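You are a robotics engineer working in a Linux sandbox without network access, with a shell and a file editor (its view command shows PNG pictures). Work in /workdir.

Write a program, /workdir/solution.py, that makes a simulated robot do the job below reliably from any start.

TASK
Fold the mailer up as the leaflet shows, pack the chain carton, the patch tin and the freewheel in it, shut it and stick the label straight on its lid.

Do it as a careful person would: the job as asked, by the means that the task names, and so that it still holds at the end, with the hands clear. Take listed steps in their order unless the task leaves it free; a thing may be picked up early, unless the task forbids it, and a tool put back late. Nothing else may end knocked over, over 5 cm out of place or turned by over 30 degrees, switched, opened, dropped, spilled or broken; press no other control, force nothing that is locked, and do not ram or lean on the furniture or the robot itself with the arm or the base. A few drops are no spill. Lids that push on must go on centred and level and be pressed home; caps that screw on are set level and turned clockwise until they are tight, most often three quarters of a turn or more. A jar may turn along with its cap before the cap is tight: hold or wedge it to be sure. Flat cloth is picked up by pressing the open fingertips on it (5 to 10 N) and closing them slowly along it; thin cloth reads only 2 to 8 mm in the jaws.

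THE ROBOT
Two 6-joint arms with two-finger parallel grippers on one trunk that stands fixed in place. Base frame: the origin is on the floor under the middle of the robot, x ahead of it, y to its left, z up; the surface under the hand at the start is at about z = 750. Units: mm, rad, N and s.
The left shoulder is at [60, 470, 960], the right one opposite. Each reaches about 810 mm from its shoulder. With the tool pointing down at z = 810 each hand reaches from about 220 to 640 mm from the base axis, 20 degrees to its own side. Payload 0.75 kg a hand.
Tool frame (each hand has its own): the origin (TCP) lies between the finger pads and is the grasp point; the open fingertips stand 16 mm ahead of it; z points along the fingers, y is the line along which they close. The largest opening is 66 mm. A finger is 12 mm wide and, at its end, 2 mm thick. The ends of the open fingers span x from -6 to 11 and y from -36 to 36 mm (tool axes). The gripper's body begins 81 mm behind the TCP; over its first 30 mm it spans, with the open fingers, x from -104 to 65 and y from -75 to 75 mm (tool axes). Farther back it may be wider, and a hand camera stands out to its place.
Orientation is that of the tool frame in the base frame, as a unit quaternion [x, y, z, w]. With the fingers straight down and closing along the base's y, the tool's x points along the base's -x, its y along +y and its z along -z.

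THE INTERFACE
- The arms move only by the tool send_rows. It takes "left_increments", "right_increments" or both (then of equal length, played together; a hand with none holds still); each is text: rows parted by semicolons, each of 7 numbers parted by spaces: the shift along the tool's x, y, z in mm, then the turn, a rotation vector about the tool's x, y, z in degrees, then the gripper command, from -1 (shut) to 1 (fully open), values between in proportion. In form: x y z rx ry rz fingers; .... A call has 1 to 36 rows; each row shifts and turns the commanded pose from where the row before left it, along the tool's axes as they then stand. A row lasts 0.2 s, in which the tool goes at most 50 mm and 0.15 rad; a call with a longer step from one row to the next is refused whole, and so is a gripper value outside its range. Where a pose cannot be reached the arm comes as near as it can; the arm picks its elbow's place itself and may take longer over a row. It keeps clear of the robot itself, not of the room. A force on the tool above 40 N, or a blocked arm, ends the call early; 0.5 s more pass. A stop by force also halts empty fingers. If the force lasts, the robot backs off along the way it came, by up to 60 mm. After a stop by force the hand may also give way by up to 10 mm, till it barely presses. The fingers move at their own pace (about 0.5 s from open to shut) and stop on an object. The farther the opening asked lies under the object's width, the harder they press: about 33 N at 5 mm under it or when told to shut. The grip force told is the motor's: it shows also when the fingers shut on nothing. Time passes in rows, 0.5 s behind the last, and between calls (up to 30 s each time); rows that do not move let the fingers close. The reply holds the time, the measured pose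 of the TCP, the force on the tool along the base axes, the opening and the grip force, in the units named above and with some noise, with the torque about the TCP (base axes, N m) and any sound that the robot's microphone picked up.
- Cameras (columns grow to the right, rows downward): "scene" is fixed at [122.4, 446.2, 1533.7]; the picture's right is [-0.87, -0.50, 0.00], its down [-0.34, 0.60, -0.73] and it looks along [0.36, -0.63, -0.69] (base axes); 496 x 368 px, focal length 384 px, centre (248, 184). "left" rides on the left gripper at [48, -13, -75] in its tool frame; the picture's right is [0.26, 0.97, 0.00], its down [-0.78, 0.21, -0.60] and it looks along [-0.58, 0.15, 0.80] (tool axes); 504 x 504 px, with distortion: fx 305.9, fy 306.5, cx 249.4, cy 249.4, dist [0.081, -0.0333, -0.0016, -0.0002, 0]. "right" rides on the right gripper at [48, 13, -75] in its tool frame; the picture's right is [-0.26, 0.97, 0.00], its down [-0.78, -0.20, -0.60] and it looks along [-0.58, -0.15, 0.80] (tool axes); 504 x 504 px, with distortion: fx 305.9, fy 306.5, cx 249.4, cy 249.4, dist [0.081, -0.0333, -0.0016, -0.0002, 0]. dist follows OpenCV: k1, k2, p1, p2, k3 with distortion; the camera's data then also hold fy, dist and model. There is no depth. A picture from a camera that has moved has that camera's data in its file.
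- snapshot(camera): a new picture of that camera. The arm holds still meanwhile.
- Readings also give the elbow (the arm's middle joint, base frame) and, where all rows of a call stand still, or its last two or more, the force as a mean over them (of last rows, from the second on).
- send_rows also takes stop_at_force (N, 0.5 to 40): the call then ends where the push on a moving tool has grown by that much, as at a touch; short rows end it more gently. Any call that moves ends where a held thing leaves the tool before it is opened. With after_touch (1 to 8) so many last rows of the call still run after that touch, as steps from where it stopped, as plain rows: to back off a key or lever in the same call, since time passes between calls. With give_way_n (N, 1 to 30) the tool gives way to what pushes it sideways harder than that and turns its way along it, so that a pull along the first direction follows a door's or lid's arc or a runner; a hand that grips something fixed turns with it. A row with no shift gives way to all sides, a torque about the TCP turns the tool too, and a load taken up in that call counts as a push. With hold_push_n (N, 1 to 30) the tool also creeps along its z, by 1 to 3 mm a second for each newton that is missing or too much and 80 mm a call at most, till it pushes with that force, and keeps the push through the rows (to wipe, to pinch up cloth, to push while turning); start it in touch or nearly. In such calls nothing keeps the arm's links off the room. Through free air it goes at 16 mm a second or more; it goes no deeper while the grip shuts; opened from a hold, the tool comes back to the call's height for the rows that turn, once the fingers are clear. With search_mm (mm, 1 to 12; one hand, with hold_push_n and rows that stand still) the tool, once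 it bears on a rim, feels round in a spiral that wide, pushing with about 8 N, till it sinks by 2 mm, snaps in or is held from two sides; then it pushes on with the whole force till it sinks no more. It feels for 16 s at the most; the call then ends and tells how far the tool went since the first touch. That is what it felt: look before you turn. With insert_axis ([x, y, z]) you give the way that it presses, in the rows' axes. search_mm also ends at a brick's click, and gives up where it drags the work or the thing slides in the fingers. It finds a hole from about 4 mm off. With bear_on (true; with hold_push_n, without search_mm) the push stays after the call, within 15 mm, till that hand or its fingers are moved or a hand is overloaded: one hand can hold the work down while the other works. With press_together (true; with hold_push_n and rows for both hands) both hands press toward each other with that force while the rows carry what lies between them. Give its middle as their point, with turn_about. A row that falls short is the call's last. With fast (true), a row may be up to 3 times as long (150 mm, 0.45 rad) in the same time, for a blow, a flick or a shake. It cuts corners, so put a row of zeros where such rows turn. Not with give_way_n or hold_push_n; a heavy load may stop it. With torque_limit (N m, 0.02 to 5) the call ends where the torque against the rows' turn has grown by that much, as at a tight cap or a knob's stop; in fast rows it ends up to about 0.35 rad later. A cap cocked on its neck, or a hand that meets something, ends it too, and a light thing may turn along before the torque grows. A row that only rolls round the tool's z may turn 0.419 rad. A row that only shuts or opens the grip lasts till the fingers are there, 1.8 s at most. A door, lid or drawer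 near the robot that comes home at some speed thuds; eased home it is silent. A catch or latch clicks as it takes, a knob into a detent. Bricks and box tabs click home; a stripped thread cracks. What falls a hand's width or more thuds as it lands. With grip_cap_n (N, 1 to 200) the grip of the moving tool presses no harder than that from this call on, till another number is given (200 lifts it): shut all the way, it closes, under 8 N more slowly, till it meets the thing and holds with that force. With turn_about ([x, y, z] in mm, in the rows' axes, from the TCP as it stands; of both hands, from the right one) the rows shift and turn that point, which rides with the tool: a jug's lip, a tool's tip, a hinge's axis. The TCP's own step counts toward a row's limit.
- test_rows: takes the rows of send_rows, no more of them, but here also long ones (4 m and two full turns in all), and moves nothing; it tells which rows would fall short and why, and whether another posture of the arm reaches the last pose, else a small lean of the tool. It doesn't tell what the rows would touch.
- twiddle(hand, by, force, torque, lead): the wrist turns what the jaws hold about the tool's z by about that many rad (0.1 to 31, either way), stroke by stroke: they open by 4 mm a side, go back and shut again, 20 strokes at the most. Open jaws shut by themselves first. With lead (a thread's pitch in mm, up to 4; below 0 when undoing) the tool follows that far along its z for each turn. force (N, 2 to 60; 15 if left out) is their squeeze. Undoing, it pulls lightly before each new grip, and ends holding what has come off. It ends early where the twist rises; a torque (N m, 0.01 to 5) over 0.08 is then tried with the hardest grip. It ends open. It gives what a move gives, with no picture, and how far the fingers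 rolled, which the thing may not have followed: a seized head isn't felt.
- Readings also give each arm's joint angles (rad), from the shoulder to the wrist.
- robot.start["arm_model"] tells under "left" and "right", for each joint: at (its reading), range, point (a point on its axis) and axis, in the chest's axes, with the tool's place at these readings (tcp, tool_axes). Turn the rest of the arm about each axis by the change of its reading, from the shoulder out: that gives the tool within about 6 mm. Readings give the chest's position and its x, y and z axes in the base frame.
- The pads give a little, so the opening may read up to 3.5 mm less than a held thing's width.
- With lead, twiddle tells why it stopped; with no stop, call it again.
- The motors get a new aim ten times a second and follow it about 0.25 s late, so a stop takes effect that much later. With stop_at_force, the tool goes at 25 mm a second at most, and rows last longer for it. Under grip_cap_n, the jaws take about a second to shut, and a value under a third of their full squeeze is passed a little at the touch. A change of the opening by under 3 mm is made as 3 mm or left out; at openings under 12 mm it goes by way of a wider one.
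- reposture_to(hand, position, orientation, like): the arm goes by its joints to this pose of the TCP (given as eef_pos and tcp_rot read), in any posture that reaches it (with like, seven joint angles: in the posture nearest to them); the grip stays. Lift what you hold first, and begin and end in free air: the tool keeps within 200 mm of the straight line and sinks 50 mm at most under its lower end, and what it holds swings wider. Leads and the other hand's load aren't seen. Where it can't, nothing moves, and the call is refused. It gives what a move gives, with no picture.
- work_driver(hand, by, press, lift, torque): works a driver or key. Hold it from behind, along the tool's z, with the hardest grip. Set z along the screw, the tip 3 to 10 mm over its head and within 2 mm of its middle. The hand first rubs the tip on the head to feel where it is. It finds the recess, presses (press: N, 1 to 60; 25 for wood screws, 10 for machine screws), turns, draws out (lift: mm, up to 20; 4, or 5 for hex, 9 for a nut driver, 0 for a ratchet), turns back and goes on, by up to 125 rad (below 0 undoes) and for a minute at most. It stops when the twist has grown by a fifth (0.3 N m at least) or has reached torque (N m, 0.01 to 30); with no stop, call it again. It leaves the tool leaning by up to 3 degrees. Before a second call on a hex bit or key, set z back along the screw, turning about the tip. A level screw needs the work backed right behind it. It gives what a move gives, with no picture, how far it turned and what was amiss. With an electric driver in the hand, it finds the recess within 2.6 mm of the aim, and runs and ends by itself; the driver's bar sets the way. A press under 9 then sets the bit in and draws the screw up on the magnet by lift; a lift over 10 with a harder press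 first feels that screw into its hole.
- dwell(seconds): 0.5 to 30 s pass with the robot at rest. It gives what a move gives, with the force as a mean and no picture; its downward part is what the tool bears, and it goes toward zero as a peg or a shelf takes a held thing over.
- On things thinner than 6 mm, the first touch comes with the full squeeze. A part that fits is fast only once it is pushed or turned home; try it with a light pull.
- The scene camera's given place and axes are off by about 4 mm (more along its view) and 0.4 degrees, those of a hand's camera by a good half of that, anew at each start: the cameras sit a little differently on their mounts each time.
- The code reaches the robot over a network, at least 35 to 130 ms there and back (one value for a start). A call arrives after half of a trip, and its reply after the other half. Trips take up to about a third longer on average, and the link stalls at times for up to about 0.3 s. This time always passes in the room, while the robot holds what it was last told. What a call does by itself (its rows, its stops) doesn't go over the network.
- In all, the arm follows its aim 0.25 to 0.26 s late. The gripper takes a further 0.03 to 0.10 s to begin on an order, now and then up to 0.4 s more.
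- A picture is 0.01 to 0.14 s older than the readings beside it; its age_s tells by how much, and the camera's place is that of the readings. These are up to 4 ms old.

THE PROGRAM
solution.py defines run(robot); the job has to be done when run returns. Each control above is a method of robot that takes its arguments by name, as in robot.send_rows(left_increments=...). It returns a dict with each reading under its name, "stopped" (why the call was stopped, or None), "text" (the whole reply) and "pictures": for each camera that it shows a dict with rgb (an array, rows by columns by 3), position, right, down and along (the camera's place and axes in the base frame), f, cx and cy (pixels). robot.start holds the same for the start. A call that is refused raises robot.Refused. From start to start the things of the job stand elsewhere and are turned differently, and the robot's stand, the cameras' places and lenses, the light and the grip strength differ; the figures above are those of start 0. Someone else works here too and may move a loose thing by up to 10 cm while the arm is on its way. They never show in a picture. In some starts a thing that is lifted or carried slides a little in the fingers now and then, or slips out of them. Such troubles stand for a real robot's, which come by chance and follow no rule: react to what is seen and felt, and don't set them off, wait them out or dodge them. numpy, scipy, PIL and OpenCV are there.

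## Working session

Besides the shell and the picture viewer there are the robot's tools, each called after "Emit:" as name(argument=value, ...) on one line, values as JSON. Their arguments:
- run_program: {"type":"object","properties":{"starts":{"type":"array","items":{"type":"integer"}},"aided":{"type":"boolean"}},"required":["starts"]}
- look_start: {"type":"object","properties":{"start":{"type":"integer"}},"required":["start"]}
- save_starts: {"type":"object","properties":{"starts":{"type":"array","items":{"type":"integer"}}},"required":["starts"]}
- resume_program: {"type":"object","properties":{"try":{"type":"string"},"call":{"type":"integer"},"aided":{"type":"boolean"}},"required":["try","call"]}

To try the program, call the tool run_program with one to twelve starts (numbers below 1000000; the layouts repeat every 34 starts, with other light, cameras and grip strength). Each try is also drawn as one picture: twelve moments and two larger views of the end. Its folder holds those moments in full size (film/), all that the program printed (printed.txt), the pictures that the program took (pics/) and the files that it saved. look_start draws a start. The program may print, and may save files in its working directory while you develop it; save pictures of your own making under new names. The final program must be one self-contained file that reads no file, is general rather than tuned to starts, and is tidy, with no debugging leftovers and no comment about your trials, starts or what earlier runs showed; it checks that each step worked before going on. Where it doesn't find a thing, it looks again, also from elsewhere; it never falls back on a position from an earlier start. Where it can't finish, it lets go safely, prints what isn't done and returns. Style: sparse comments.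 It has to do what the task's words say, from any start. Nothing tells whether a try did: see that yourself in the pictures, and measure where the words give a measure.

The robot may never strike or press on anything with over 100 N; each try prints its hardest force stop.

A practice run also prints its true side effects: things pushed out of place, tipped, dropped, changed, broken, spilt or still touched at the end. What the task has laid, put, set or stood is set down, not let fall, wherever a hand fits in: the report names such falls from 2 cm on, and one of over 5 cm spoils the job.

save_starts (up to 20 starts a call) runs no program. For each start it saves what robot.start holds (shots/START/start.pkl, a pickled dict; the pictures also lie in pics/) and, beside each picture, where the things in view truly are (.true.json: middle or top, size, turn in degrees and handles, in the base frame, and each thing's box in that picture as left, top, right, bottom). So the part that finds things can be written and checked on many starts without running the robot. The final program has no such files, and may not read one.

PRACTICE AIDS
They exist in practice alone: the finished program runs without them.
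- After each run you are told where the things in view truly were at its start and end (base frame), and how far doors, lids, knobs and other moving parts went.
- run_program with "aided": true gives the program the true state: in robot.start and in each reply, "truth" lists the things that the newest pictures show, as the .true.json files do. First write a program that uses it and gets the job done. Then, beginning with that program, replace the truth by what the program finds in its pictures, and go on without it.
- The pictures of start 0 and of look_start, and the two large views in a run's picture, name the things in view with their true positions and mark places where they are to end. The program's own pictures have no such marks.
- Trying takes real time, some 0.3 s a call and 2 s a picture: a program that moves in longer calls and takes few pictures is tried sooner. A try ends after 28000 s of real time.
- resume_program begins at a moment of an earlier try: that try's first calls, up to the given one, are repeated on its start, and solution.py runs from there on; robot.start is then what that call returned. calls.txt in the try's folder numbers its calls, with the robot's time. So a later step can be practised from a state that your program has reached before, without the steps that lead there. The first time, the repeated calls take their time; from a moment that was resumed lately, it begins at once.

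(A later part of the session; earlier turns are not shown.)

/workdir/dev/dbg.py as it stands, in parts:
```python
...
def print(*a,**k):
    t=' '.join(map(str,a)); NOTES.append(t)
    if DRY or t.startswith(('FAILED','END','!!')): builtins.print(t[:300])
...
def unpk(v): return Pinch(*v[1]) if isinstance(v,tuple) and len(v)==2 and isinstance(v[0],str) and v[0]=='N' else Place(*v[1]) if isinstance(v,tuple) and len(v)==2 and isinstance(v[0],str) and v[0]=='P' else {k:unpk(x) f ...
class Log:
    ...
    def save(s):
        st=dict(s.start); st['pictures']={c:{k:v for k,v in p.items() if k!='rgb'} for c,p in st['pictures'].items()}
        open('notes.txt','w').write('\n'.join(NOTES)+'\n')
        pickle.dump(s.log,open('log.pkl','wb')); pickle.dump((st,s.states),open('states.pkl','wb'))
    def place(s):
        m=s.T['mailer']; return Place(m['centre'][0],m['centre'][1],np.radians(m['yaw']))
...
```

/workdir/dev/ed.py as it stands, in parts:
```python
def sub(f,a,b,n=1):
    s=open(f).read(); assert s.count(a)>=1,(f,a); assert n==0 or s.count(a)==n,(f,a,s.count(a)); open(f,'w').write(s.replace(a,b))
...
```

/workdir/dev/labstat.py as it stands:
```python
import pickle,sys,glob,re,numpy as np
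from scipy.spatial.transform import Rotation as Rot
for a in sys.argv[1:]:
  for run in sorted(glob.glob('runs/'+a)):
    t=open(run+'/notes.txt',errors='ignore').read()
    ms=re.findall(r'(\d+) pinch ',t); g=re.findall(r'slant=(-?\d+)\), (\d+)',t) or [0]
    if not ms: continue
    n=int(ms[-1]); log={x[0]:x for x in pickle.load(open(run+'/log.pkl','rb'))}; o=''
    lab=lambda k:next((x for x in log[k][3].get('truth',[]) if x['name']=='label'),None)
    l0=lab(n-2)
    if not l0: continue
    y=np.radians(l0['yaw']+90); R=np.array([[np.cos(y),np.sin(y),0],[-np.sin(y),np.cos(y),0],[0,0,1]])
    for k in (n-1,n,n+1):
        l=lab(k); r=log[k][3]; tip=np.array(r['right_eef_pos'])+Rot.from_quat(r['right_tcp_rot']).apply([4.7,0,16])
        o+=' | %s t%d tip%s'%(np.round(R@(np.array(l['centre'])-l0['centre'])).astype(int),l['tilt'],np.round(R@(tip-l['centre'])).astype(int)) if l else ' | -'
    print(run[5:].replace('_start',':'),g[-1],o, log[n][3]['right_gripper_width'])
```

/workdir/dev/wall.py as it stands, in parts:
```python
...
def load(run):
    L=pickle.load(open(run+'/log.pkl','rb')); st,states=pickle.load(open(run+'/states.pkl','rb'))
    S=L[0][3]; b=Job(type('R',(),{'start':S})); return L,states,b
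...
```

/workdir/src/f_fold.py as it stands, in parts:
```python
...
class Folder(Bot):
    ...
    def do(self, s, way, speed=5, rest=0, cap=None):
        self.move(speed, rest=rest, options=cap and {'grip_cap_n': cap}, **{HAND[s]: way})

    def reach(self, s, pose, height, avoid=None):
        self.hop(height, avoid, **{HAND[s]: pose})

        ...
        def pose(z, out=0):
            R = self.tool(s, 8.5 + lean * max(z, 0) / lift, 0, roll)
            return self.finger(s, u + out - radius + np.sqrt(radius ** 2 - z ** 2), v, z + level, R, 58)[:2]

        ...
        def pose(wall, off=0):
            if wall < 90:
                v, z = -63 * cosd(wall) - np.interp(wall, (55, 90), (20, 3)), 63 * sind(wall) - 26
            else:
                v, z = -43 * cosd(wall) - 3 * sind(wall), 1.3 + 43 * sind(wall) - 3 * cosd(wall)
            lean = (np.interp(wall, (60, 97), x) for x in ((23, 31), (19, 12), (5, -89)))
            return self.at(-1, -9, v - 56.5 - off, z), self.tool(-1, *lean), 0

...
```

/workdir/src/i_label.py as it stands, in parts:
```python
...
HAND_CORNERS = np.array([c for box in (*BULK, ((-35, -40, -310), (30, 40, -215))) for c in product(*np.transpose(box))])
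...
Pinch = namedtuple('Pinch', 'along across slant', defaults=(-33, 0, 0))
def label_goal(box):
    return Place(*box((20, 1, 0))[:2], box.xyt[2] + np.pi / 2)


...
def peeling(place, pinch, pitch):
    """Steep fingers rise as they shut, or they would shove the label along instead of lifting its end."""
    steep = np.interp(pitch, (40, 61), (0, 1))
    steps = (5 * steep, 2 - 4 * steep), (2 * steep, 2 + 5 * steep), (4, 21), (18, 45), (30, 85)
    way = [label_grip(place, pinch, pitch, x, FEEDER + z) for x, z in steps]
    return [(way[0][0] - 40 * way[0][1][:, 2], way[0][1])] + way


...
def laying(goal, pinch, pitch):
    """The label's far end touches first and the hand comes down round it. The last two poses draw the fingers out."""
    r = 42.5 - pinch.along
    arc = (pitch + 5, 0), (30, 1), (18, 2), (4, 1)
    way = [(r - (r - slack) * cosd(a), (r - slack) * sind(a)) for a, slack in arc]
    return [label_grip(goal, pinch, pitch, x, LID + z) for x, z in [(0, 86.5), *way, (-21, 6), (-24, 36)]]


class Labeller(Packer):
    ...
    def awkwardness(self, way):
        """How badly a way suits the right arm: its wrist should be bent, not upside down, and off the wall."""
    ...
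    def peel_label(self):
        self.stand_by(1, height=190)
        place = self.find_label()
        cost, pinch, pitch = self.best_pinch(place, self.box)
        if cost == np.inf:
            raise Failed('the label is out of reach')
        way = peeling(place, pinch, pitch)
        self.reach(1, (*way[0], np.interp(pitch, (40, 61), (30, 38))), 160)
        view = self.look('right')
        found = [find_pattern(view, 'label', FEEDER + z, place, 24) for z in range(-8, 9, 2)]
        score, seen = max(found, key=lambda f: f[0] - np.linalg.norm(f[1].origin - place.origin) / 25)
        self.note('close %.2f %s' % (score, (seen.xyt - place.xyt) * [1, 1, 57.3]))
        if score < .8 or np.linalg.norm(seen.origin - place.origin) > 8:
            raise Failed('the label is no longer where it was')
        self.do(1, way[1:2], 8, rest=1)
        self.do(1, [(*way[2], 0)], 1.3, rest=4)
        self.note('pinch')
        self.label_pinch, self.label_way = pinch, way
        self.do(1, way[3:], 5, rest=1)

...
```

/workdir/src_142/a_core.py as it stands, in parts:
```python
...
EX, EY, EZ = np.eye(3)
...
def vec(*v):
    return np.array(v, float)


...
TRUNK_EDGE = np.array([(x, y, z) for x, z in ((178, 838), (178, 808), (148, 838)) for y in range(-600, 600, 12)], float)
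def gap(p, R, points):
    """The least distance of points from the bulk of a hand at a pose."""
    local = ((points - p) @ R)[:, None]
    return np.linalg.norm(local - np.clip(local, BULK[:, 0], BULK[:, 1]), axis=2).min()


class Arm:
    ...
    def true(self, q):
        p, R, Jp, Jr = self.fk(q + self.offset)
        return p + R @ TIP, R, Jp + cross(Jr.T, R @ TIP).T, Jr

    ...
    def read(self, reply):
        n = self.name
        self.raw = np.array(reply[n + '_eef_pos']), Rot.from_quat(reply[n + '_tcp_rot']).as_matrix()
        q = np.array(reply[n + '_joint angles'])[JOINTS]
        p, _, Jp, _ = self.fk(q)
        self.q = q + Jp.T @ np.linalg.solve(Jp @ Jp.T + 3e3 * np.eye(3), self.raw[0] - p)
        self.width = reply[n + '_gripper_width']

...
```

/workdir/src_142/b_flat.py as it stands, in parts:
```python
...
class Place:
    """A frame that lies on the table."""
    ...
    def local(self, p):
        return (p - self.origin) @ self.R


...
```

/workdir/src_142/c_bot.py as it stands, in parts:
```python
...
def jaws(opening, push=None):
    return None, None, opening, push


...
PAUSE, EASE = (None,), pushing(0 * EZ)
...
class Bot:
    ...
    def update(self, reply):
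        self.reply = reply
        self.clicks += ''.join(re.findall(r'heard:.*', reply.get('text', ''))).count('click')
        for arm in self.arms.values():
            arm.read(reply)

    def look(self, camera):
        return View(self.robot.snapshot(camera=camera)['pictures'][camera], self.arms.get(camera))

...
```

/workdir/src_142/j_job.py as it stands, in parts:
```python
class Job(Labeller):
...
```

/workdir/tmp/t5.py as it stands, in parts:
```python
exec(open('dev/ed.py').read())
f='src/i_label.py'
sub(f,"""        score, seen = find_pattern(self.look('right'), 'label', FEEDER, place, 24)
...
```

```bash
cd /workdir && cat > tmp/cost2.py <<'E'
import builtins,glob,pickle,sys
src=''.join(open(f).read() for f in sorted(glob.glob('/workdir/src/*.py')))+open('/workdir/dev/dbg.py').read(); exec(src)
P=builtins.print
class R: pass
def why(b,way):
    room = min((p + HAND_CORNERS @ R.T)[:, 1].min() for p, R in way) - b.wall
    g=min(gap(p, R, TRUNK_EDGE) for p, R in way)
    if room<10: return 'wall'
    if g<10: return 'trnk'
    c=b.awkwardness(way)
    return '  ik' if c==np.inf else '%4d'%c
for run in ('161_start180','161_start215','161_start216','161_start217','161_start319','161_start260','161_start113','161_start115'):
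    st,states=pickle.load(open('runs/'+run+'/states.pkl','rb')); S=states[max(states)]
    for p in st['pictures'].values(): p['rgb']=np.full((504,504,3),40,np.uint8)
    r=R(); r.start=st; b=Job(r)
    for h,a in b.arms.items(): vars(a).update({k:v for k,v in S['arms'][h].items() if k!='eye'})
    vars(b).update(unpk(S['mem'])); place=b.label_home
    P(run,place.xyt*[1,1,57.3],'wall',b.wall, b.label_pinch)
    for sl in range(-50,-4,5):
        pin=Pinch(slant=sl)
        P('  s%3d'%sl,' '.join(why(b,peeling(place,pin,a)) for a in (25,31,37,43,49,55,61)),'| lay',' | '.join(' '.join(why(b,laying(label_goal(Place(386,-24,np.radians(t-90))),pin,a)) for a in (28,40,52)) for t in (8,16,24)) if sl<-30 else '')
E
time python tmp/cost2.py
```

```text
161_start180 [ 542.3 -465.8   31. ] wall -644 Pinch(along=-33, across=0, slant=-10)
  s-50   16   10    1   19   ik   ik   ik | lay trnk   ik   ik | trnk   ik   39 | trnk   ik   15
  s-45   32   25   15   21   ik   ik   22 | lay trnk   ik   61 | trnk   ik   17 | trnk   ik   18
  s-40   48   41   31   34   ik   ik   16 | lay   ik   ik   21 | trnk   ik   21 | trnk   ik   20
  s-35   66   59   52   57   ik   ik   14 | lay   17   ik   ik | trnk   ik   ik | trnk   ik   22
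  s-30   ik   ik   83   80   ik   ik   24 | lay 
  s-25   72   72   ik   ik   ik   ik   33 | lay 
  s-20   83   77   82   92  259   49   33 | lay 
  s-15 wall wall wall   85  112   68   26 | lay 
  s-10 wall wall wall wall wall   44   20 | lay 
  s -5 wall wall wall wall wall wall   36 | lay 
161_start215 [ 434.  -448.7   30. ] wall -638 Pinch(along=-33, across=0, slant=0)
  s-50    0    0    0    6   ik   ik   ik | lay trnk   ik   ik | trnk   ik   43 | trnk   ik   18
  s-45   13    8    1    7   ik   ik   ik | lay trnk   ik   ik | trnk   ik   20 | trnk   ik   20
  s-40   32   27   19   15   ik   ik   ik | lay   20   ik   ik | trnk   ik   ik | trnk   ik   ik
  s-35   52   46   38   31   ik   ik   ik | lay   15   ik   ik | trnk   ik   ik | trnk   ik   ik
  s-30   ik   67   59   57   ik   ik   ik | lay 
  s-25   ik   ik   ik   95   ik   ik   ik | lay 
  s-20   64   58   77  102   ik   ik   ik | lay 
  s-15   71   64   66   77  181  241   42 | lay 
  s-10 wall wall wall   66   91   92   31 | lay 
  s -5 wall wall wall wall wall   56   24 | lay 
161_start216 [ 317.1 -613.6   19. ] wall -740 Pinch(along=-33, across=0, slant=-20)
  s-50 trnk trnk trnk trnk trnk trnk trnk | lay trnk   ik   ik | trnk   ik   47 | trnk   ik   ik
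  s-45 trnk trnk trnk trnk trnk trnk trnk | lay trnk   ik   ik | trnk   ik   ik | trnk   ik   ik
  s-40 trnk trnk trnk trnk trnk trnk trnk | lay   15   ik   ik | trnk   ik   ik | trnk   ik   ik
  s-35 trnk trnk trnk trnk trnk trnk trnk | lay   10   ik   ik | trnk   ik   ik | trnk   ik   ik
  s-30 trnk trnk trnk trnk trnk trnk trnk | lay 
  s-25 wall trnk trnk trnk trnk trnk  173 | lay 
  s-20 wall wall wall wall wall   84  104 | lay 
  s-15 wall wall wall wall wall wall wall | lay 
  s-10 wall wall wall wall wall wall wall | lay 
  s -5 wall wall wall wall wall wall wall | lay 
161_start217 [ 593.4 -467.4   33. ] wall -638 Pinch(along=-33, across=0, slant=-10)
  s-50   28   20   11   14   ik   ik   ik | lay trnk   ik   ik | trnk   ik   ik | trnk   ik   ik
  s-45   43   35   25   24   ik   ik   20 | lay trnk   ik   ik | trnk   ik   ik | trnk   ik   ik
  s-40   60   52   41   40   ik   ik   11 | lay   10   ik   ik | trnk   ik   ik | trnk   ik   ik
  s-35   ik   70   69   69   ik   ik    8 | lay    4   ik   ik | trnk   ik   ik | trnk   ik   ik
  s-30   ik   ik   ik   97   ik   ik   17 | lay 
  s-25   87   85   92  103   ik   ik   24 | lay 
  s-20 wall wall wall  123  159   35   22 | lay 
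  s-15 wall wall wall wall   89   41   14 | lay 
  s-10 wall wall wall wall wall wall   29 | lay 
  s -5 wall wall wall wall wall wall wall | lay 
161_start319 [ 594.4 -467.6   33. ] wall -638 Pinch(along=-33, across=0, slant=-10)
  s-50   28   20   11   14   ik   ik   ik | lay trnk   ik   ik | trnk   ik   ik | trnk   ik   ik
  s-45   43   35   25   24   ik   ik   20 | lay trnk   ik   ik | trnk   ik   ik | trnk   ik   ik
  s-40   60   52   41   41   ik   ik   11 | lay   10   ik   ik | trnk   ik   ik | trnk   ik   ik
  s-35   ik   71   69   69   ik   ik    8 | lay    4   ik   ik | trnk   ik   ik | trnk   ik   ik
  s-30   ik   ik   ik   97   ik   ik   17 | lay 
  s-25   87   85   93  103   ik  130   24 | lay 
  s-20 wall wall wall  124  158   35   22 | lay 
  s-15 wall wall wall wall   89   41   14 | lay 
  s-10 wall wall wall wall wall wall   29 | lay 
  s -5 wall wall wall wall wall wall wall | lay 
161_start260 [ 435.2 -479.7   18. ] wall -638 Pinch(along=-33, across=0, slant=-10)
  s-50    0    0    0    0   17   ik   ik | lay trnk   ik   ik | trnk   ik   ik | trnk   ik   ik
  s-45    0    0    0    0   21   ik   ik | lay trnk   ik   ik | trnk   ik   ik | trnk   ik   ik
  s-40   10    5    0    1   ik   ik   ik | lay   10   ik   ik | trnk   ik   ik | trnk   ik   ik
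  s-35   29   23   15    5   ik   ik   ik | lay    2   ik   ik | trnk   ik   ik | trnk   ik   ik
  s-30   48   43   34   23   ik   ik   ik | lay 
  s-25   69   64   55   51   ik   ik   ik | lay 
  s-20   ik   ik   ik   91   ik   ik   ik | lay 
  s-15   75   72   85  106   ik   ik   55 | lay 
  s-10 wall wall   86  115  209  207   35 | lay 
  s -5 wall wall wall wall wall wall   52 | lay 
161_start113 [ 434.6 -448.4   30. ] wall -638 Pinch(along=-33, across=0, slant=0)
  s-50    0    0    0    6   ik   ik   ik | lay trnk   ik   ik | trnk   ik   43 | trnk   ik   18
  s-45   13    9    1    7   ik   ik   ik | lay trnk   ik   ik | trnk   ik   21 | trnk   ik   21
  s-40   32   27   19   15   ik   ik   ik | lay   19   ik   ik | trnk   ik   ik | trnk   ik   ik
  s-35   52   46   38   31   ik   ik   ik | lay   14   ik   ik | trnk   ik   ik | trnk   ik   ik
  s-30   ik   67   59   57   ik   ik   ik | lay 
  s-25   ik   ik   ik   95   ik   ik   ik | lay 
  s-20   63   58   77  102   ik   ik   ik | lay 
  s-15   70   63   65   77  182  241   42 | lay 
  s-10 wall wall wall   66   91   92   31 | lay 
  s -5 wall wall wall wall wall   55   23 | lay 
161_start115 [ 595.6 -466.9   33. ] wall -638 Pinch(along=-33, across=0, slant=-10)
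  s-50   28   20   10   15   ik   ik   ik | lay trnk   ik   ik | trnk   ik   ik | trnk   ik   ik
  s-45   43   35   24   25   ik   ik   19 | lay trnk   ik   ik | trnk   ik   ik | trnk   ik   ik
  s-40   59   52   40   41   ik   ik    9 | lay   10   ik   ik | trnk   ik   ik | trnk   ik   ik
  s-35   ik   70   69   70   ik   ik    8 | lay    5   ik   ik | trnk   ik   ik | trnk   ik   ik
  s-30   ik   ik   ik   98   ik   ik   17 | lay 
  s-25   86   85   92  104   ik  123   23 | lay 
  s-20 wall wall wall  124  157   35   22 | lay 
  s-15 wall wall wall wall   88   40   13 | lay 
  s-10 wall wall wall wall wall wall   27 | lay 
  s -5 wall wall wall wall wall wall wall | lay 
real	0m5.177s
user	0m5.315s
sys	0m0.051s
```

```bash
cd /workdir && python dev/labstat.py '144_*' '15*' '16*' 2>&1 | tail -40; cat tmp/lab0.py; ls runs/161_start180 runs/161_start180/pics; python - <<'E'
import json,glob
f=sorted(glob.glob('/workdir/shots/*/pics/*scene*.true.json'))[0]
d=json.load(open(f))
for x in (d if isinstance(d,list) else d.get('things',d)):
    if 'label' in str(x): print(x)
E
```

```text
144:319 ('-20', '61')  | [0 0 0] t0 tip[-29   1  -3] | [ 4 -1  3] t0 tip[-33  -2  -4] | [15  1 50] t64 tip[-14  -1  29] 8.6
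144:330 ('-30', '40')  | [0 0 0] t0 tip[-39  14  -4] | [ 3 -1  4] t0 tip[-41  12  -7] | [23  0 61] t45 tip[-29  14  22] 4.6
144:331 ('20', '37')  | [0 0 0] t0 tip[-40 -17  -2] | [6 0 8] t1 tip[-41 -17  -2] | [22 -1 61] t43 tip[-31 -17  24] 0.2
144:332 ('10', '34')  | [0 0 0] t0 tip[-37  23   7] | [2 1 4] t0 tip[-39  25   5] | [23  0 59] t40 tip[-28  20  30] 3.1
144:333 ('0', '43')  | [0 0 0] t0 tip[-34  -1  -1] | [ 4 -1  2] t0 tip[-38  -2  -2] | [23  1 56] t48 tip[-25  -2  26] 5.0
144:334 ('-40', '40')  | [0 0 0] t0 tip[-16   2   9] | [ 3 -2  4] t0 tip[-18   2   8] | [22  3 60] t45 tip[-12  -3  33] 3.7
144:335 ('-30', '34')  | [0 0 0] t0 tip[-32   8  -2] | [ 3 -1  7] t0 tip[-31   8   0] | [22  1 60] t40 tip[-24   8  20] 0.2
144:336 ('20', '37')  | [0 0 0] t0 tip[-28 -17   6] | [8 1 9] t0 tip[-32 -18   4] | [25  1 63] t43 tip[-24 -15  27] 0.4
144:337 ('-10', '34')  | [0 0 0] t0 tip[-31  -2   3] | [3 0 7] t0 tip[-29  -2   3] | [22  0 65] t39 tip[-24  -2  20] 0.0
144:338 ('20', '40')  | [0 0 0] t0 tip[-23 -11   5] | [5 1 4] t0 tip[-26 -11   4] | [21  2 61] t46 tip[-17  -5  29] 3.6
144:340 ('20', '34')  | [0 0 0] t0 tip[-35  12  -1] | [ 3 -1  7] t0 tip[-34  13  -1] | [22 -2 61] t40 tip[-26  12  17] 0.5
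Traceback (most recent call last):
  File "/workdir/dev/labstat.py", line 5, in <module>
    t=open(run+'/notes.txt',errors='ignore').read()
      ~~~~^^^^^^^^^^^^^^^^^^^^^^^^^^^^^^^^^^
FileNotFoundError: [Errno 2] No such file or directory: 'runs/159_start319/notes.txt'
import numpy as np
from scipy.spatial.transform import Rotation as Rot
def run(robot):
    S={}
    def show(tag,r):
        l=next((x for x in r.get('truth',[]) if x['name']=='label'),None)
        if l and 'l0' not in S: S['l0']=l
        if 'l0' not in S: print(tag,'no label'); return
        l0=S['l0']; y=np.radians(l0['yaw']+90); R=np.array([[np.cos(y),np.sin(y),0],[-np.sin(y),np.cos(y),0],[0,0,1]]); S['R']=R
        T=Rot.from_quat(r['right_tcp_rot']); S['T']=T.as_matrix(); tip=np.array(r['right_eef_pos'])+T.apply([4.7,0,16])
        print(tag,l and (np.round(R@(np.array(l['centre'])-l0['centre'])),l['tilt']),'tip',np.round(R@(tip-l0['centre'])),'w',r['right_gripper_width'],np.round(R@r['right_force']))
    def go(rows,**k):
        return robot.send_rows(right_increments='; '.join('%.2f %.2f %.2f 0 0 0 %.3f'%(*(S['T'].T@S['R'].T@np.array(d,float)),w/33-1) for d,w in rows),**k)
    show('start',robot.start); print(np.round(S['R']@S['T'],2).tolist())
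    Z=(0,0,0)
    exec(PLAN,dict(locals()))
    robot.snapshot(camera='right')
PLAN='''
show('shut',go([(Z,0)]*5))
'''
runs/161_start180:
calls.txt
film
film.png
log.pkl
notes.txt
pics
printed.txt
solution.py
states.pkl

runs/161_start180/pics:
000_left.json
000_left.png
000_right.json
000_right.png
000_scene.json
000_scene.png
003_right.json
003_right.png
006_right.json
006_right.png
009_right.json
009_right.png
011_right.json
011_right.png
015_left.json
015_left.png
018_left.json
018_left.png
020_left.json
020_left.png
023_left.json
023_left.png
029_right.json
029_right.png
032_right.json
032_right.png
044_left.json
044_left.png
046_left.json
046_left.png
{'name': 'label', 'centre': [598.0, -476.0, 825.0], 'size': [60.0, 85.0, 0.0], 'yaw': -91.0, 'tilt': 0, 'foot_top_z': [824.0, 826.0], 'box': [244, 114, 273, 131]}
```

```bash
cd /workdir && sed -i "s|    t=open(run+'/notes.txt',errors='ignore').read()|    import os\n    if not os.path.exists(run+'/notes.txt'): continue\n    t=open(run+'/notes.txt',errors='ignore').read()|" dev/labstat.py && python dev/labstat.py '160*' '161*'; python - <<'E'
from PIL import Image
a=[Image.open('/workdir/runs/161_start180/pics/%s.png'%n).convert('RGB') for n in ('029_right','032_right')]
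import glob
f=sorted(glob.glob('/workdir/runs/161_start180/film/*')); print(f)
im=Image.new('RGB',(1008,504)); im.paste(a[0],(0,0)); im.paste(a[1],(504,0)); im.save('/workdir/tmp/m.png')
E
```

```text
161:113 ('0', '61')  | [0 0 0] t0 tip[-24  -2  -2] | [-1  0 12] t15 tip[-25  -3  -3] | [ 9  2 62] t64 tip[-10  -3  22] 0.0
161:115 ('-10', '61')  | [0 0 0] t0 tip[-22   5  -4] | [-7  0 21] t47 tip[-17   6 -12] | [11 -1 58] t64 tip[-11   4  23] 1.3
161:180 ('-10', '61')  | [0 0 0] t0 tip[-27  -2   1] | [14  0  0] t0 tip[-45  -1   8] | [14  0  0] t0 tip[-17   0  87] 0.0
161:215 ('0', '61')  | [0 0 0] t0 tip[-26  -1  -2] | [-4  0 20] t46 tip[-20  -1  -8] | [10  0 59] t64 tip[-12  -1  25] 0.4
161:216 ('-20', '52')  | [0 0 0] t0 tip[-25  -9   4] | [-7 -2 22] t51 tip[-16  -9  -8] | [16  1 60] t56 tip[-11  -4  25] 0.0
161:217 ('-10', '61')  | [0 0 0] t0 tip[-23   6  -4] | [ 1  0 11] t0 tip[-27   6  -3] | [ 4 -1 22] t29 tip[-24   6   7] 2.8
161:260 ('-10', '61')  | [0 0 0] t0 tip[-21  10  -7] | [ 7 -2 10] t3 tip[-28   8  -4] | [14  0 58] t64 tip[-13   3  24] 4.0
161:319 ('-10', '61')  | [0 0 0] t0 tip[-24   7  -6] | [-6  0 22] t51 tip[-17   6  -9] | [13 -2 52] t64 tip[-13   5  26] 0.0
['/workdir/runs/161_start180/film/00_0s.png', '/workdir/runs/161_start180/film/01_10s.png', '/workdir/runs/161_start180/film/02_15s.png', '/workdir/runs/161_start180/film/03_31s.png', '/workdir/runs/161_start180/film/04_41s.png', '/workdir/runs/161_start180/film/05_49s.png', '/workdir/runs/161_start180/film/06_55s.png', '/workdir/runs/161_start180/film/07_62s.png', '/workdir/runs/161_start180/film/08_67s.png', '/workdir/runs/161_start180/film/09_83s.png', '/workdir/runs/161_start180/film/10_91s.png', '/workdir/runs/161_start180/film/11_93s.png']
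```

View /workdir/tmp/m.png

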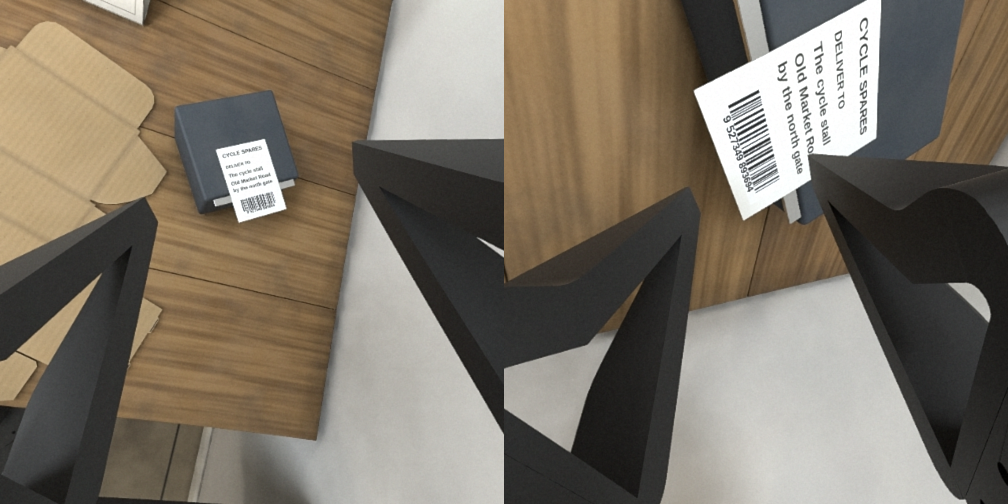

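```bash
cd /workdir && cat dev/mk.py dev/ed.py; sed -n 1,200p dev/dbg.py; cat runs/161_start180/notes.txt | cut -c1-200; sed -n 28,40p runs/161_start180/calls.txt | cut -c1-160
```

```text
import sys,glob,pickle,base64,py_compile,zlib
# mk.py exp.py [run call]
s=''.join(open(f).read() for f in sorted(glob.glob('/workdir/src/*.py')))+open('/workdir/dev/dbg.py').read()
if len(sys.argv)>2:
    run=glob.glob('/workdir/runs/'+(sys.argv[2] if '_' in sys.argv[2] else '%03d_*'%int(sys.argv[2])))[0]; n=int(sys.argv[3])
    st,states=pickle.load(open(run+'/states.pkl','rb'))
    R=dict(states[n],n=n,start=st)
    s=s.replace('RESUME=None','import zlib\nRESUME=pickle.loads(zlib.decompress(base64.b64decode(%r)))'%base64.b64encode(zlib.compress(pickle.dumps(R))))
    print(run.split('/')[-1],n)
s+=open(sys.argv[1]).read()
open('/workdir/solution.py','w').write(s); py_compile.compile('/workdir/solution.py',doraise=True)
def sub(f,a,b,n=1):
    s=open(f).read(); assert s.count(a)>=1,(f,a); assert n==0 or s.count(a)==n,(f,a,s.count(a)); open(f,'w').write(s.replace(a,b))
def between(f,a,b,new):
    s=open(f).read(); i=s.index(a); j=s.index(b,i) if b else len(s); open(f,'w').write(s[:i]+new+s[j:])


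import pickle, base64, copy, re
CHECK=False
np.set_printoptions(suppress=True, precision=1, linewidth=220)
RESUME=None
import builtins
NOTES=[]
def print(*a,**k):
    t=' '.join(map(str,a)); NOTES.append(t)
    if DRY or t.startswith(('FAILED','END','!!')): builtins.print(t[:300])
DRY=False; QUIET=(); PEEK=()
def pk(v): return ('N',tuple(v)) if isinstance(v,Pinch) else ('P',v.xyt) if isinstance(v,Place) else {k:pk(x) for k,x in v.items()} if isinstance(v,dict) else v
def unpk(v): return Pinch(*v[1]) if isinstance(v,tuple) and len(v)==2 and isinstance(v[0],str) and v[0]=='N' else Place(*v[1]) if isinstance(v,tuple) and len(v)==2 and isinstance(v[0],str) and v[0]=='P' else {k:unpk(x) for k,x in v.items()} if isinstance(v,dict) else v
class Log:
    def __init__(s, robot):
        s.r=robot; s.start=robot.start; s.Refused=robot.Refused; s.T={}; s.n=0; s.states={}; s.b=None; s.V={}; s.log=[]
        if RESUME:
            s.n=RESUME['n']; s.start=RESUME['start']; s.T=RESUME['T']
            for p in s.start['pictures'].values(): p.setdefault('rgb',np.full((504,504,3),40,np.uint8))
        s.see(robot.start); s.log.append((s.n,'start',{},robot.start))
    def see(s,r):
        for t in r.get('truth',[]): s.T[t['name']]=t
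        s.fresh={t['name'] for t in r.get('truth',[])}
    def __getattr__(s, n):
        def f(**k):
            if n=='send_rows' and CHECK:
                t=s.r.test_rows(**{a:v for a,v in k.items() if a.endswith('increments')})['text']; s.n+=1
                if 'every row' not in t: print('!!',s.n+1,re.sub(r'(row \d+), [\d, ]*',r'\1.. ',t)[:170])
            r=getattr(s.r,n)(**k); s.n+=1; s.log.append((s.n,n,k,r if n=='snapshot' else {a:v for a,v in r.items() if a!='pictures'})); s.see(r); s.keep(); return r
        return f
    def keep(s):
        if s.b: s.states[s.n]=copy.deepcopy(dict(arms={h:vars(a) for h,a in s.b.arms.items()},V=s.V,T=s.T,mem={k:pk(v) for k,v in vars(s.b).items() if k not in ('robot','reply','arms')}))
    def save(s):
        st=dict(s.start); st['pictures']={c:{k:v for k,v in p.items() if k!='rgb'} for c,p in st['pictures'].items()}
        open('notes.txt','w').write('\n'.join(NOTES)+'\n')
        pickle.dump(s.log,open('log.pkl','wb')); pickle.dump((st,s.states),open('states.pkl','wb'))
    def place(s):
        m=s.T['mailer']; return Place(m['centre'][0],m['centre'][1],np.radians(m['yaw']))
    def angles(s):
        ab=lambda n:''.join(w[0] for w in n.split()[1:]).upper()
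        m=s.T['mailer']
        return '[%d %d %d y%d t%d] '%(*m['centre'],m['yaw'],m['tilt'])+' '.join('%s%d'%(ab(n),round(t['now'])) for n,t in sorted(s.T.items()) if 'now' in t and abs(t['now'])>1.5 and n in s.fresh)
def side(b,s='right'):
    T=b.robot.T; a=[T['mailer %s %s'%(s,x)]['now'] for x in ('outer wall','wall top','inner wall')]; c=np.cumsum(a)
    print('   tab u%.1f z%.1f'%(93.3+cosd(c)@[63,6.8,64.3],1.3+sind(c)@[63,6.8,64.3]))
def say(b,place,tag='',hands=HANDS):
    o='%d %s'%(b.robot.n,tag)
    for h in hands:
        a=b.arms[h]; o+=' %s %s e%s F%s w%.0f'%(h[0],place.local(a.pose[0]),(a.pose[0]-a.aim[0])@place.R,np.round(np.array(b.reply[h+'_force'])@place.R).astype(int),a.width)
    print(o,b.robot.angles() if 'mailer' in b.robot.T else '',' '.join(l[:70] for l in b.reply['text'].split('\n') if not l.startswith(('left','right','chest','clock'))))
def guarded(f):
    def run(robot):
        raw=robot.start; robot=Log(robot); b=robot.b=Dev(robot)
        if RESUME:
            for h,a in b.arms.items(): vars(a).update({k:v for k,v in RESUME['arms'][h].items() if k!='eye'})
            robot.V=RESUME['V']; vars(b).update(unpk(RESUME.get('mem',{})))
            if 'left_eef_pos' in raw: b.update(raw)
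        try: f(b,robot,robot.V)
        except Failed as e:
            import traceback; print('FAILED',robot.n,e,[f.name for f in traceback.extract_tb(e.__traceback__)][2:5])
        finally: print('END',robot.n,b.reply['clock'],robot.angles() if 'mailer' in robot.T else ''); robot.save()
    return run
NAMES={n:('mailer '+{'front':'front wall','back':'back wall','lid':'lid','flap':'tuck flap'}.get(n,n.replace('outer','outer wall').replace('inner','inner wall').replace('top','wall top').replace('wing','lid wing'))) for n in PANELS if n!='base'}
AB={n:''.join(w[0] for w in n.split()).upper() if ' ' in n else {'front':'F','back':'B','lid':'LID','flap':'FLAP'}.get(n) for n in PANELS}
AB.update({h+' '+e+' ear':h[0].upper()+e[0].upper() for h in HANDS for e in ('front','back')})
class Dev(Job):
    last='left'
    def note(s,tag,hands=None):
        s.robot.keep()
        if tag.startswith('!!'): print('!!',s.robot.n,tag[3:230]); return
        if not DRY and (tag not in QUIET) and s.box:
            if tag in PEEK: s.look(s.last)
            say(s,s.box,tag,[h for h in HANDS if h==s.last] if hands is None else hands)
            if tag in ('squeezed','low','push') and 'mailer' in s.robot.T: side(s,s.last)
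    def do(s,side,*a,**k):
        s.last=HAND[side]; Folder.do(s,side,*a,**k)
    def roll_side(s,x):
        if DRY: s.folds.update({HAND[x]+' '+n:0 for n in ('outer','top','inner')})
        Job.roll_side(s,x)
        if DRY: s.clicks=2
    def gauge(s,*a):
        Job.gauge(s,*a)
        if 'mailer' in s.robot.T:
            s.robot.V['d']=s.box.xyt-s.robot.place().xyt; print('cal',s.robot.V['d']*[1,1,57.3])
    def survey(s):
        v=Job.survey(s); print(s.robot.n,'survey',{n[:5]:(*p.xyt[:2].astype(int).tolist(),int(p.xyt[2]*57.3)) for n,p in s.items.items()}); return v
    def sense(s,*sides,**k):
        if DRY:
            s.stand_by(*sides,height=k.get('height',150)); s.swing(**{HAND[x]:[SECOND_VIEW,STAND_BY] for x in sides}); return []
        prior=s.box.xyt,dict(s.folds); s.score=0; s.views=0
        try: return Job.sense(s,*sides,**k)
        finally:
            s.robot.V.setdefault('senses',[]).append((s.robot.n,s.views,*prior))
            o=''
            if 'mailer' in s.robot.T:
                s.look('scene'); e=(s.box.xyt-here(s).xyt)*[1,1,57.3]
                o='err %s '%e+' '.join('%s%+d'%(AB[n],s.folds[n]-s.robot.T[t]['now']) for n,t in NAMES.items() if t in s.robot.fresh and abs(s.folds[n]-s.robot.T[t]['now'])>5)
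            s.note('== t%d v%d s%.2f %s |'%(s.reply['clock'],s.views,s.score,o),[])
def here(b):
    t=b.robot.place().xyt; return Place(*(t+b.robot.V.get('d',0)))
def item(b,n):
    t=b.robot.T[n]; return Place(*t['centre'][:2],np.radians(t['yaw']))
def inbox(b):
    for n in ITEMS:
        t=b.robot.T[n]; print('  ',n,b.box.local(vec(*t['centre'])),t['yaw']+90,t['tilt'],n in b.robot.fresh)
TRAY={'front':90,'back':90,**{h+' '+n:a for h in HANDS for n,a in (('outer',90),('top',86),('inner',94),('front ear',90),('back ear',90))}}
cal [ 2.1 -2.1  0.3]
22 grip (np.float64(66.42503552006754), Pinch(along=-33, across=0, slant=-10), 61) l [-368.3    0.2  257.2] e[-1.5 -1.7  0.2] F[2 4 0] w66 [394 -172 751 y-108 t0]  
24 close 1.55 [0. 0. 0.] l [-368.7   -0.2  257.6] e[-1.9 -2.2  0.7] F[2 4 0] w66 [394 -172 751 y-108 t0]  
26 pinch r [456.4 129.3  80.3] e[-1.4 -0.4 -1.7] F[ 0  8 -5] w0 [394 -172 751 y-108 t0]  
32 held 0.62 7 r [ 20.1 -31.7 144.9] e[ 0.1  0.3 -5.1] F[ 2 -1  3] w0 [394 -172 751 y-108 t0]  
34 held 0.00 0 r [ 20.1 -31.8 144.5] e[ 0.1  0.2 -5.5] F[2 0 2] w0 [394 -172 751 y-108 t0]  
FAILED 34 the label is not in the fingers ['held_label']
END 34 93.2 [394 -172 751 y-108 t0] 
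28 75.0 s send_rows
29 82.8 s send_rows
30 85.8 s send_rows
31 91.0 s send_rows
32 91.1 s snapshot
33 93.2 s send_rows
34 93.3 s snapshot
```

```bash
cd /workdir && python - <<'E'
exec(open('dev/ed.py').read())
f='src/i_label.py'
sub(f,'''    """Steep fingers rise as they shut, or they would shove the label along instead of lifting its end."""
    steep = np.interp(pitch, (40, 61), (0, 1))
    steps = (5 * steep, 2 - 4 * steep), (2 * steep, 2 + 5 * steep), (4, 21), (18, 45), (30, 85)''',
'''    """Steep fingers start deep and rise as they shut, or they would shove the label instead of lifting its end."""
    steep = np.interp(pitch, (37, 61), (0, 1))
    steps = (7 * steep, 2 - 5 * steep), (2 * steep, 2 + 5 * steep), (4, 21), (18, 45), (30, 85)''')
sub(f,"np.interp(pitch, (40, 61), (30, 38))","np.interp(pitch, (37, 61), (30, 44))")
sub(f,"self.do(1, [(*way[2], 0)], 1.3, rest=4)","self.do(1, [jaws(26), PAUSE, (*way[2], 0)], 1.3, rest=4)")
E
cat > dev/e67.py <<'E'
QUIET=()
ERR=(0,0)
@guarded
def run(b,robot,V):
    place=b.label_home; pinch,pitch=Pinch(slant=-10),61
    way=peeling(Place(*place((ERR[0],0,0))[:2],place.xyt[2]),pinch,pitch); way=[(p+ERR[1]*EZ,R) for p,R in way]
    l0=dict(robot.T['label'])
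    def show(t):
        b.look('right'); l=robot.T['label']; print('!!',t,np.round((vec(*l['centre'])-l0['centre'])@place.R),l['tilt'],'label' in robot.fresh,b.arms['right'].width,np.round(place.local(b.arms['right'].pose[0])))
    b.reach(1,(*way[0],np.interp(pitch,(37,61),(30,44))),160)
    b.do(1,way[1:2],8,rest=1); show('in')
    b.do(1,[jaws(26),PAUSE,(*way[2],0)],1.3,rest=4); show('pinch')
    b.do(1,way[3:],5,rest=1); show('up')
E
sed -i 's/^ERR=.*/ERR=(-3,3)/' dev/e67.py; python dev/mk.py dev/e67.py 161_start180 22
```

```text
161_start180 22
```

Emit:
resume_program(try="161_start180", call=22, aided=true)

```text
start 180: the program ran to its end; ended at 71 s after 8 calls; force stops 0; side effects: spares label is still touched; picture: runs/162_start180/film.png
truly, at the start (base frame, mm): mailer middle [394.0, -172.0, 751.0], turned -108.0 degrees; chain carton middle [502.0, 275.0, 759.0], turned 35.0 degrees; mailer inside top [398.0, -173.0, 753.0], turned -108.0 degrees; patch tin middle [572.0, 73.0, 758.0], turned -176.0 degrees; freewheel middle [360.0, 173.0, 758.0], turned -152.0 degrees; label middle [541.0, -463.0, 825.0], turned -59.0 degrees; mailer left front ear middle [347.0, -36.0, 751.0], turned to -0.0 degrees (shut 90.0, open 0.0); mailer left inner wall middle [453.0, 13.0, 751.0], turned to 0.0 degrees (shut 90.0, open 0.0); mailer left wall top middle [443.0, -20.0, 751.0], turned to 0.0 degrees (shut 90.0, open 0.0); mailer left outer wall middle [432.0, -53.0, 751.0], turned to -0.0 degrees (shut 90.0, open 0.0); mailer right outer wall middle [356.0, -291.0, 751.0], turned to -0.0 degrees (shut 90.0, open 0.0); mailer right wall top middle [345.0, -324.0, 751.0], turned to 0.0 degrees (shut 90.0, open 0.0); mailer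 right back ear middle [441.0, -308.0, 751.0], turned to 0.0 degrees (shut 90.0, open 0.0); mailer right inner wall middle [334.0, -357.0, 751.0], turned to 0.0 degrees (shut 90.0, open 0.0); mailer right front ear middle [276.0, -255.0, 751.0], turned to -0.0 degrees (shut 90.0, open 0.0); mailer back wall middle [478.0, -199.0, 751.0], turned to -0.0 degrees (shut 90.0, open 0.0)
truly, at the end (base frame, mm): mailer middle [394.0, -172.0, 751.0], turned -108.0 degrees; chain carton middle [502.0, 275.0, 759.0], turned 35.0 degrees; mailer inside top [398.0, -173.0, 753.0], turned -108.0 degrees; patch tin middle [572.0, 73.0, 758.0], turned -176.0 degrees; freewheel middle [360.0, 173.0, 758.0], turned -152.0 degrees; label middle [549.0, -458.0, 882.0], turned -59.0 degrees; label feeder middle [576.0, -442.0, 787.0], turned -59.0 degrees; mailer right inner wall middle [334.0, -357.0, 751.0], turned to 0.0 degrees (shut 90.0, open 0.0); mailer tuck flap middle [639.0, -251.0, 751.0], turned to -0.0 degrees (shut 90.0, open 0.0); mailer back wall middle [478.0, -199.0, 751.0], turned to -0.0 degrees (shut 90.0, open 0.0); mailer front wall middle [310.0, -145.0, 751.0], turned to 0.0 degrees (shut 90.0, open 0.0); mailer left inner wall middle [453.0, 13.0, 751.0], turned to 0.0 degrees (shut 90.0, open 0.0)
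truly, parts that move: mailer left front ear turns from 90 (shut) to 0 (open) degrees: -0 at the start, -0 to -0 on the way, -0 at the end; mailer left inner wall turns from 90 (shut) to 0 (open) degrees: 0 at the start, 0 to 0 on the way, 0 at the end; mailer left wall top turns from 90 (shut) to 0 (open) degrees: 0 at the start, 0 to 0 on the way, 0 at the end; mailer left outer wall turns from 90 (shut) to 0 (open) degrees: -0 at the start, -0 to -0 on the way, -0 at the end; mailer right outer wall turns from 90 (shut) to 0 (open) degrees: -0 at the start, -0 to -0 on the way, -0 at the end; mailer right wall top turns from 90 (shut) to 0 (open) degrees: 0 at the start, 0 to 0 on the way, 0 at the end; mailer right back ear turns from 90 (shut) to 0 (open) degrees: 0 at the start, 0 to 0 on the way, 0 at the end; mailer right inner wall turns from 90 (shut) to 0 (open) degrees: 0 at the start, 0 to 0 on the way, 0 at the end
!! in [0. 0. 0.] 0 True 44.0 [-27.   1.  76.]
!! pinch [ 2. -0.  9.] 0 True 3.5 [-32.   1.  86.]
!! up [ 9.  0. 57.] 64 True 0.0 [ -6.   0. 162.]
END 30 70.8 [394 -172 751 y-108 t0]
```

```bash
cd /workdir && sed -i 's/^ERR=.*/ERR=(5,-6)/' dev/e67.py; python dev/mk.py dev/e67.py 161_start180 22
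```

```text
161_start180 22
```

Emit:
resume_program(try="161_start180", call=22, aided=true)

```text
start 180: the program ran to its end; ended at 70 s after 7 calls; force stops 0; side effects: spares label is still touched; picture: runs/163_start180/film.png
truly, at the start (base frame, mm): mailer middle [394.0, -172.0, 751.0], turned -108.0 degrees; chain carton middle [502.0, 275.0, 759.0], turned 35.0 degrees; mailer inside top [398.0, -173.0, 753.0], turned -108.0 degrees; patch tin middle [572.0, 73.0, 758.0], turned -176.0 degrees; freewheel middle [360.0, 173.0, 758.0], turned -152.0 degrees; label middle [541.0, -463.0, 825.0], turned -59.0 degrees; mailer left front ear middle [347.0, -36.0, 751.0], turned to -0.0 degrees (shut 90.0, open 0.0); mailer left inner wall middle [453.0, 13.0, 751.0], turned to 0.0 degrees (shut 90.0, open 0.0); mailer left wall top middle [443.0, -20.0, 751.0], turned to 0.0 degrees (shut 90.0, open 0.0); mailer left outer wall middle [432.0, -53.0, 751.0], turned to -0.0 degrees (shut 90.0, open 0.0); mailer right outer wall middle [356.0, -291.0, 751.0], turned to -0.0 degrees (shut 90.0, open 0.0); mailer right wall top middle [345.0, -324.0, 751.0], turned to 0.0 degrees (shut 90.0, open 0.0); mailer right back ear middle [441.0, -308.0, 751.0], turned to 0.0 degrees (shut 90.0, open 0.0); mailer right inner wall middle [334.0, -357.0, 751.0], turned to 0.0 degrees (shut 90.0, open 0.0); mailer right front ear middle [276.0, -255.0, 751.0], turned to -0.0 degrees (shut 90.0, open 0.0); mailer back wall middle [478.0, -199.0, 751.0], turned to -0.0 degrees (shut 90.0, open 0.0)
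truly, at the end (base frame, mm): mailer middle [394.0, -172.0, 751.0], turned -108.0 degrees; chain carton middle [502.0, 275.0, 759.0], turned 35.0 degrees; mailer inside top [398.0, -173.0, 753.0], turned -108.0 degrees; patch tin middle [572.0, 73.0, 758.0], turned -176.0 degrees; freewheel middle [360.0, 173.0, 758.0], turned -152.0 degrees; label middle [551.0, -455.0, 886.0], turned -59.0 degrees; label feeder middle [576.0, -443.0, 787.0], turned -59.0 degrees; mailer right inner wall middle [334.0, -357.0, 751.0], turned to 0.0 degrees (shut 90.0, open 0.0); mailer back wall middle [478.0, -199.0, 751.0], turned to -0.0 degrees (shut 90.0, open 0.0); mailer front wall middle [310.0, -145.0, 751.0], turned to 0.0 degrees (shut 90.0, open 0.0); mailer left inner wall middle [453.0, 13.0, 751.0], turned to 0.0 degrees (shut 90.0, open 0.0)
truly, parts that move: mailer left front ear turns from 90 (shut) to 0 (open) degrees: -0 at the start, -0 to -0 on the way, -0 at the end; mailer left inner wall turns from 90 (shut) to 0 (open) degrees: 0 at the start, 0 to 0 on the way, 0 at the end; mailer left wall top turns from 90 (shut) to 0 (open) degrees: 0 at the start, 0 to 0 on the way, 0 at the end; mailer left outer wall turns from 90 (shut) to 0 (open) degrees: -0 at the start, -0 to -0 on the way, -0 at the end; mailer right outer wall turns from 90 (shut) to 0 (open) degrees: -0 at the start, -0 to -0 on the way, -0 at the end; mailer right wall top turns from 90 (shut) to 0 (open) degrees: 0 at the start, 0 to 0 on the way, 0 at the end; mailer right back ear turns from 90 (shut) to 0 (open) degrees: 0 at the start, 0 to 0 on the way, 0 at the end; mailer right inner wall turns from 90 (shut) to 0 (open) degrees: 0 at the start, 0 to 0 on the way, 0 at the end
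!! in [0. 0. 0.] 0 True 44.0 [-19.   1.  66.]
!! pinch [-1. -0. 12.] 23 True 0.0 [-24.   1.  79.]
!! up [13.  2. 60.] 64 True 0.0 [  3.   2. 153.]
END 29 70.3 [394 -172 751 y-108 t0]
```

```bash
cd /workdir && sed -i 's/^ERR=.*/ERR=(5,2)/' dev/e67.py; python dev/mk.py dev/e67.py 161_start180 22
```

```text
161_start180 22
```

Emit:
resume_program(try="161_start180", call=22, aided=true)

```text
start 180: the program ran to its end; ended at 70 s after 7 calls; force stops 0; side effects: spares label is still touched; picture: runs/164_start180/film.png
truly, at the start (base frame, mm): mailer middle [394.0, -172.0, 751.0], turned -108.0 degrees; chain carton middle [502.0, 275.0, 759.0], turned 35.0 degrees; mailer inside top [398.0, -173.0, 753.0], turned -108.0 degrees; patch tin middle [572.0, 73.0, 758.0], turned -176.0 degrees; freewheel middle [360.0, 173.0, 758.0], turned -152.0 degrees; label middle [541.0, -463.0, 825.0], turned -59.0 degrees; mailer left front ear middle [347.0, -36.0, 751.0], turned to -0.0 degrees (shut 90.0, open 0.0); mailer left inner wall middle [453.0, 13.0, 751.0], turned to 0.0 degrees (shut 90.0, open 0.0); mailer left wall top middle [443.0, -20.0, 751.0], turned to 0.0 degrees (shut 90.0, open 0.0); mailer left outer wall middle [432.0, -53.0, 751.0], turned to -0.0 degrees (shut 90.0, open 0.0); mailer right outer wall middle [356.0, -291.0, 751.0], turned to -0.0 degrees (shut 90.0, open 0.0); mailer right wall top middle [345.0, -324.0, 751.0], turned to 0.0 degrees (shut 90.0, open 0.0); mailer right back ear middle [441.0, -308.0, 751.0], turned to 0.0 degrees (shut 90.0, open 0.0); mailer right inner wall middle [334.0, -357.0, 751.0], turned to 0.0 degrees (shut 90.0, open 0.0); mailer right front ear middle [276.0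, -255.0, 751.0], turned to -0.0 degrees (shut 90.0, open 0.0); mailer back wall middle [478.0, -199.0, 751.0], turned to -0.0 degrees (shut 90.0, open 0.0)
truly, at the end (base frame, mm): mailer middle [394.0, -172.0, 751.0], turned -108.0 degrees; chain carton middle [502.0, 275.0, 759.0], turned 35.0 degrees; mailer inside top [398.0, -173.0, 753.0], turned -108.0 degrees; patch tin middle [572.0, 73.0, 758.0], turned -176.0 degrees; freewheel middle [360.0, 173.0, 758.0], turned -152.0 degrees; label middle [553.0, -455.0, 890.0], turned -59.0 degrees; label feeder middle [576.0, -442.0, 787.0], turned -59.0 degrees; mailer right inner wall middle [334.0, -357.0, 751.0], turned to 0.0 degrees (shut 90.0, open 0.0); mailer back wall middle [478.0, -199.0, 751.0], turned to -0.0 degrees (shut 90.0, open 0.0); mailer front wall middle [310.0, -145.0, 751.0], turned to 0.0 degrees (shut 90.0, open 0.0); mailer left inner wall middle [453.0, 13.0, 751.0], turned to 0.0 degrees (shut 90.0, open 0.0)
truly, parts that move: mailer left front ear turns from 90 (shut) to 0 (open) degrees: -0 at the start, -0 to -0 on the way, -0 at the end; mailer left inner wall turns from 90 (shut) to 0 (open) degrees: 0 at the start, 0 to 0 on the way, 0 at the end; mailer left wall top turns from 90 (shut) to 0 (open) degrees: 0 at the start, 0 to 0 on the way, 0 at the end; mailer left outer wall turns from 90 (shut) to 0 (open) degrees: -0 at the start, -0 to -0 on the way, -0 at the end; mailer right outer wall turns from 90 (shut) to 0 (open) degrees: -0 at the start, -0 to -0 on the way, -0 at the end; mailer right wall top turns from 90 (shut) to 0 (open) degrees: 0 at the start, 0 to 0 on the way, 0 at the end; mailer right back ear turns from 90 (shut) to 0 (open) degrees: 0 at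 the start, 0 to 0 on the way, 0 at the end; mailer right inner wall turns from 90 (shut) to 0 (open) degrees: 0 at the start, 0 to 0 on the way, 0 at the end
!! in [0. 0. 0.] 0 True 44.0 [-20.   1.  74.]
!! pinch [ 1.  0. 13.] 0 True 0.2 [-25.   1.  83.]
!! up [14.  1. 65.] 64 True 0.2 [  3.   1. 161.]
END 29 70.3 [394 -172 751 y-108 t0]
```

```bash
cd /workdir && sed -i 's/^ERR=.*/ERR=(-4,-5)/' dev/e67.py; python dev/mk.py dev/e67.py 161_start180 22
```

```text
161_start180 22
```

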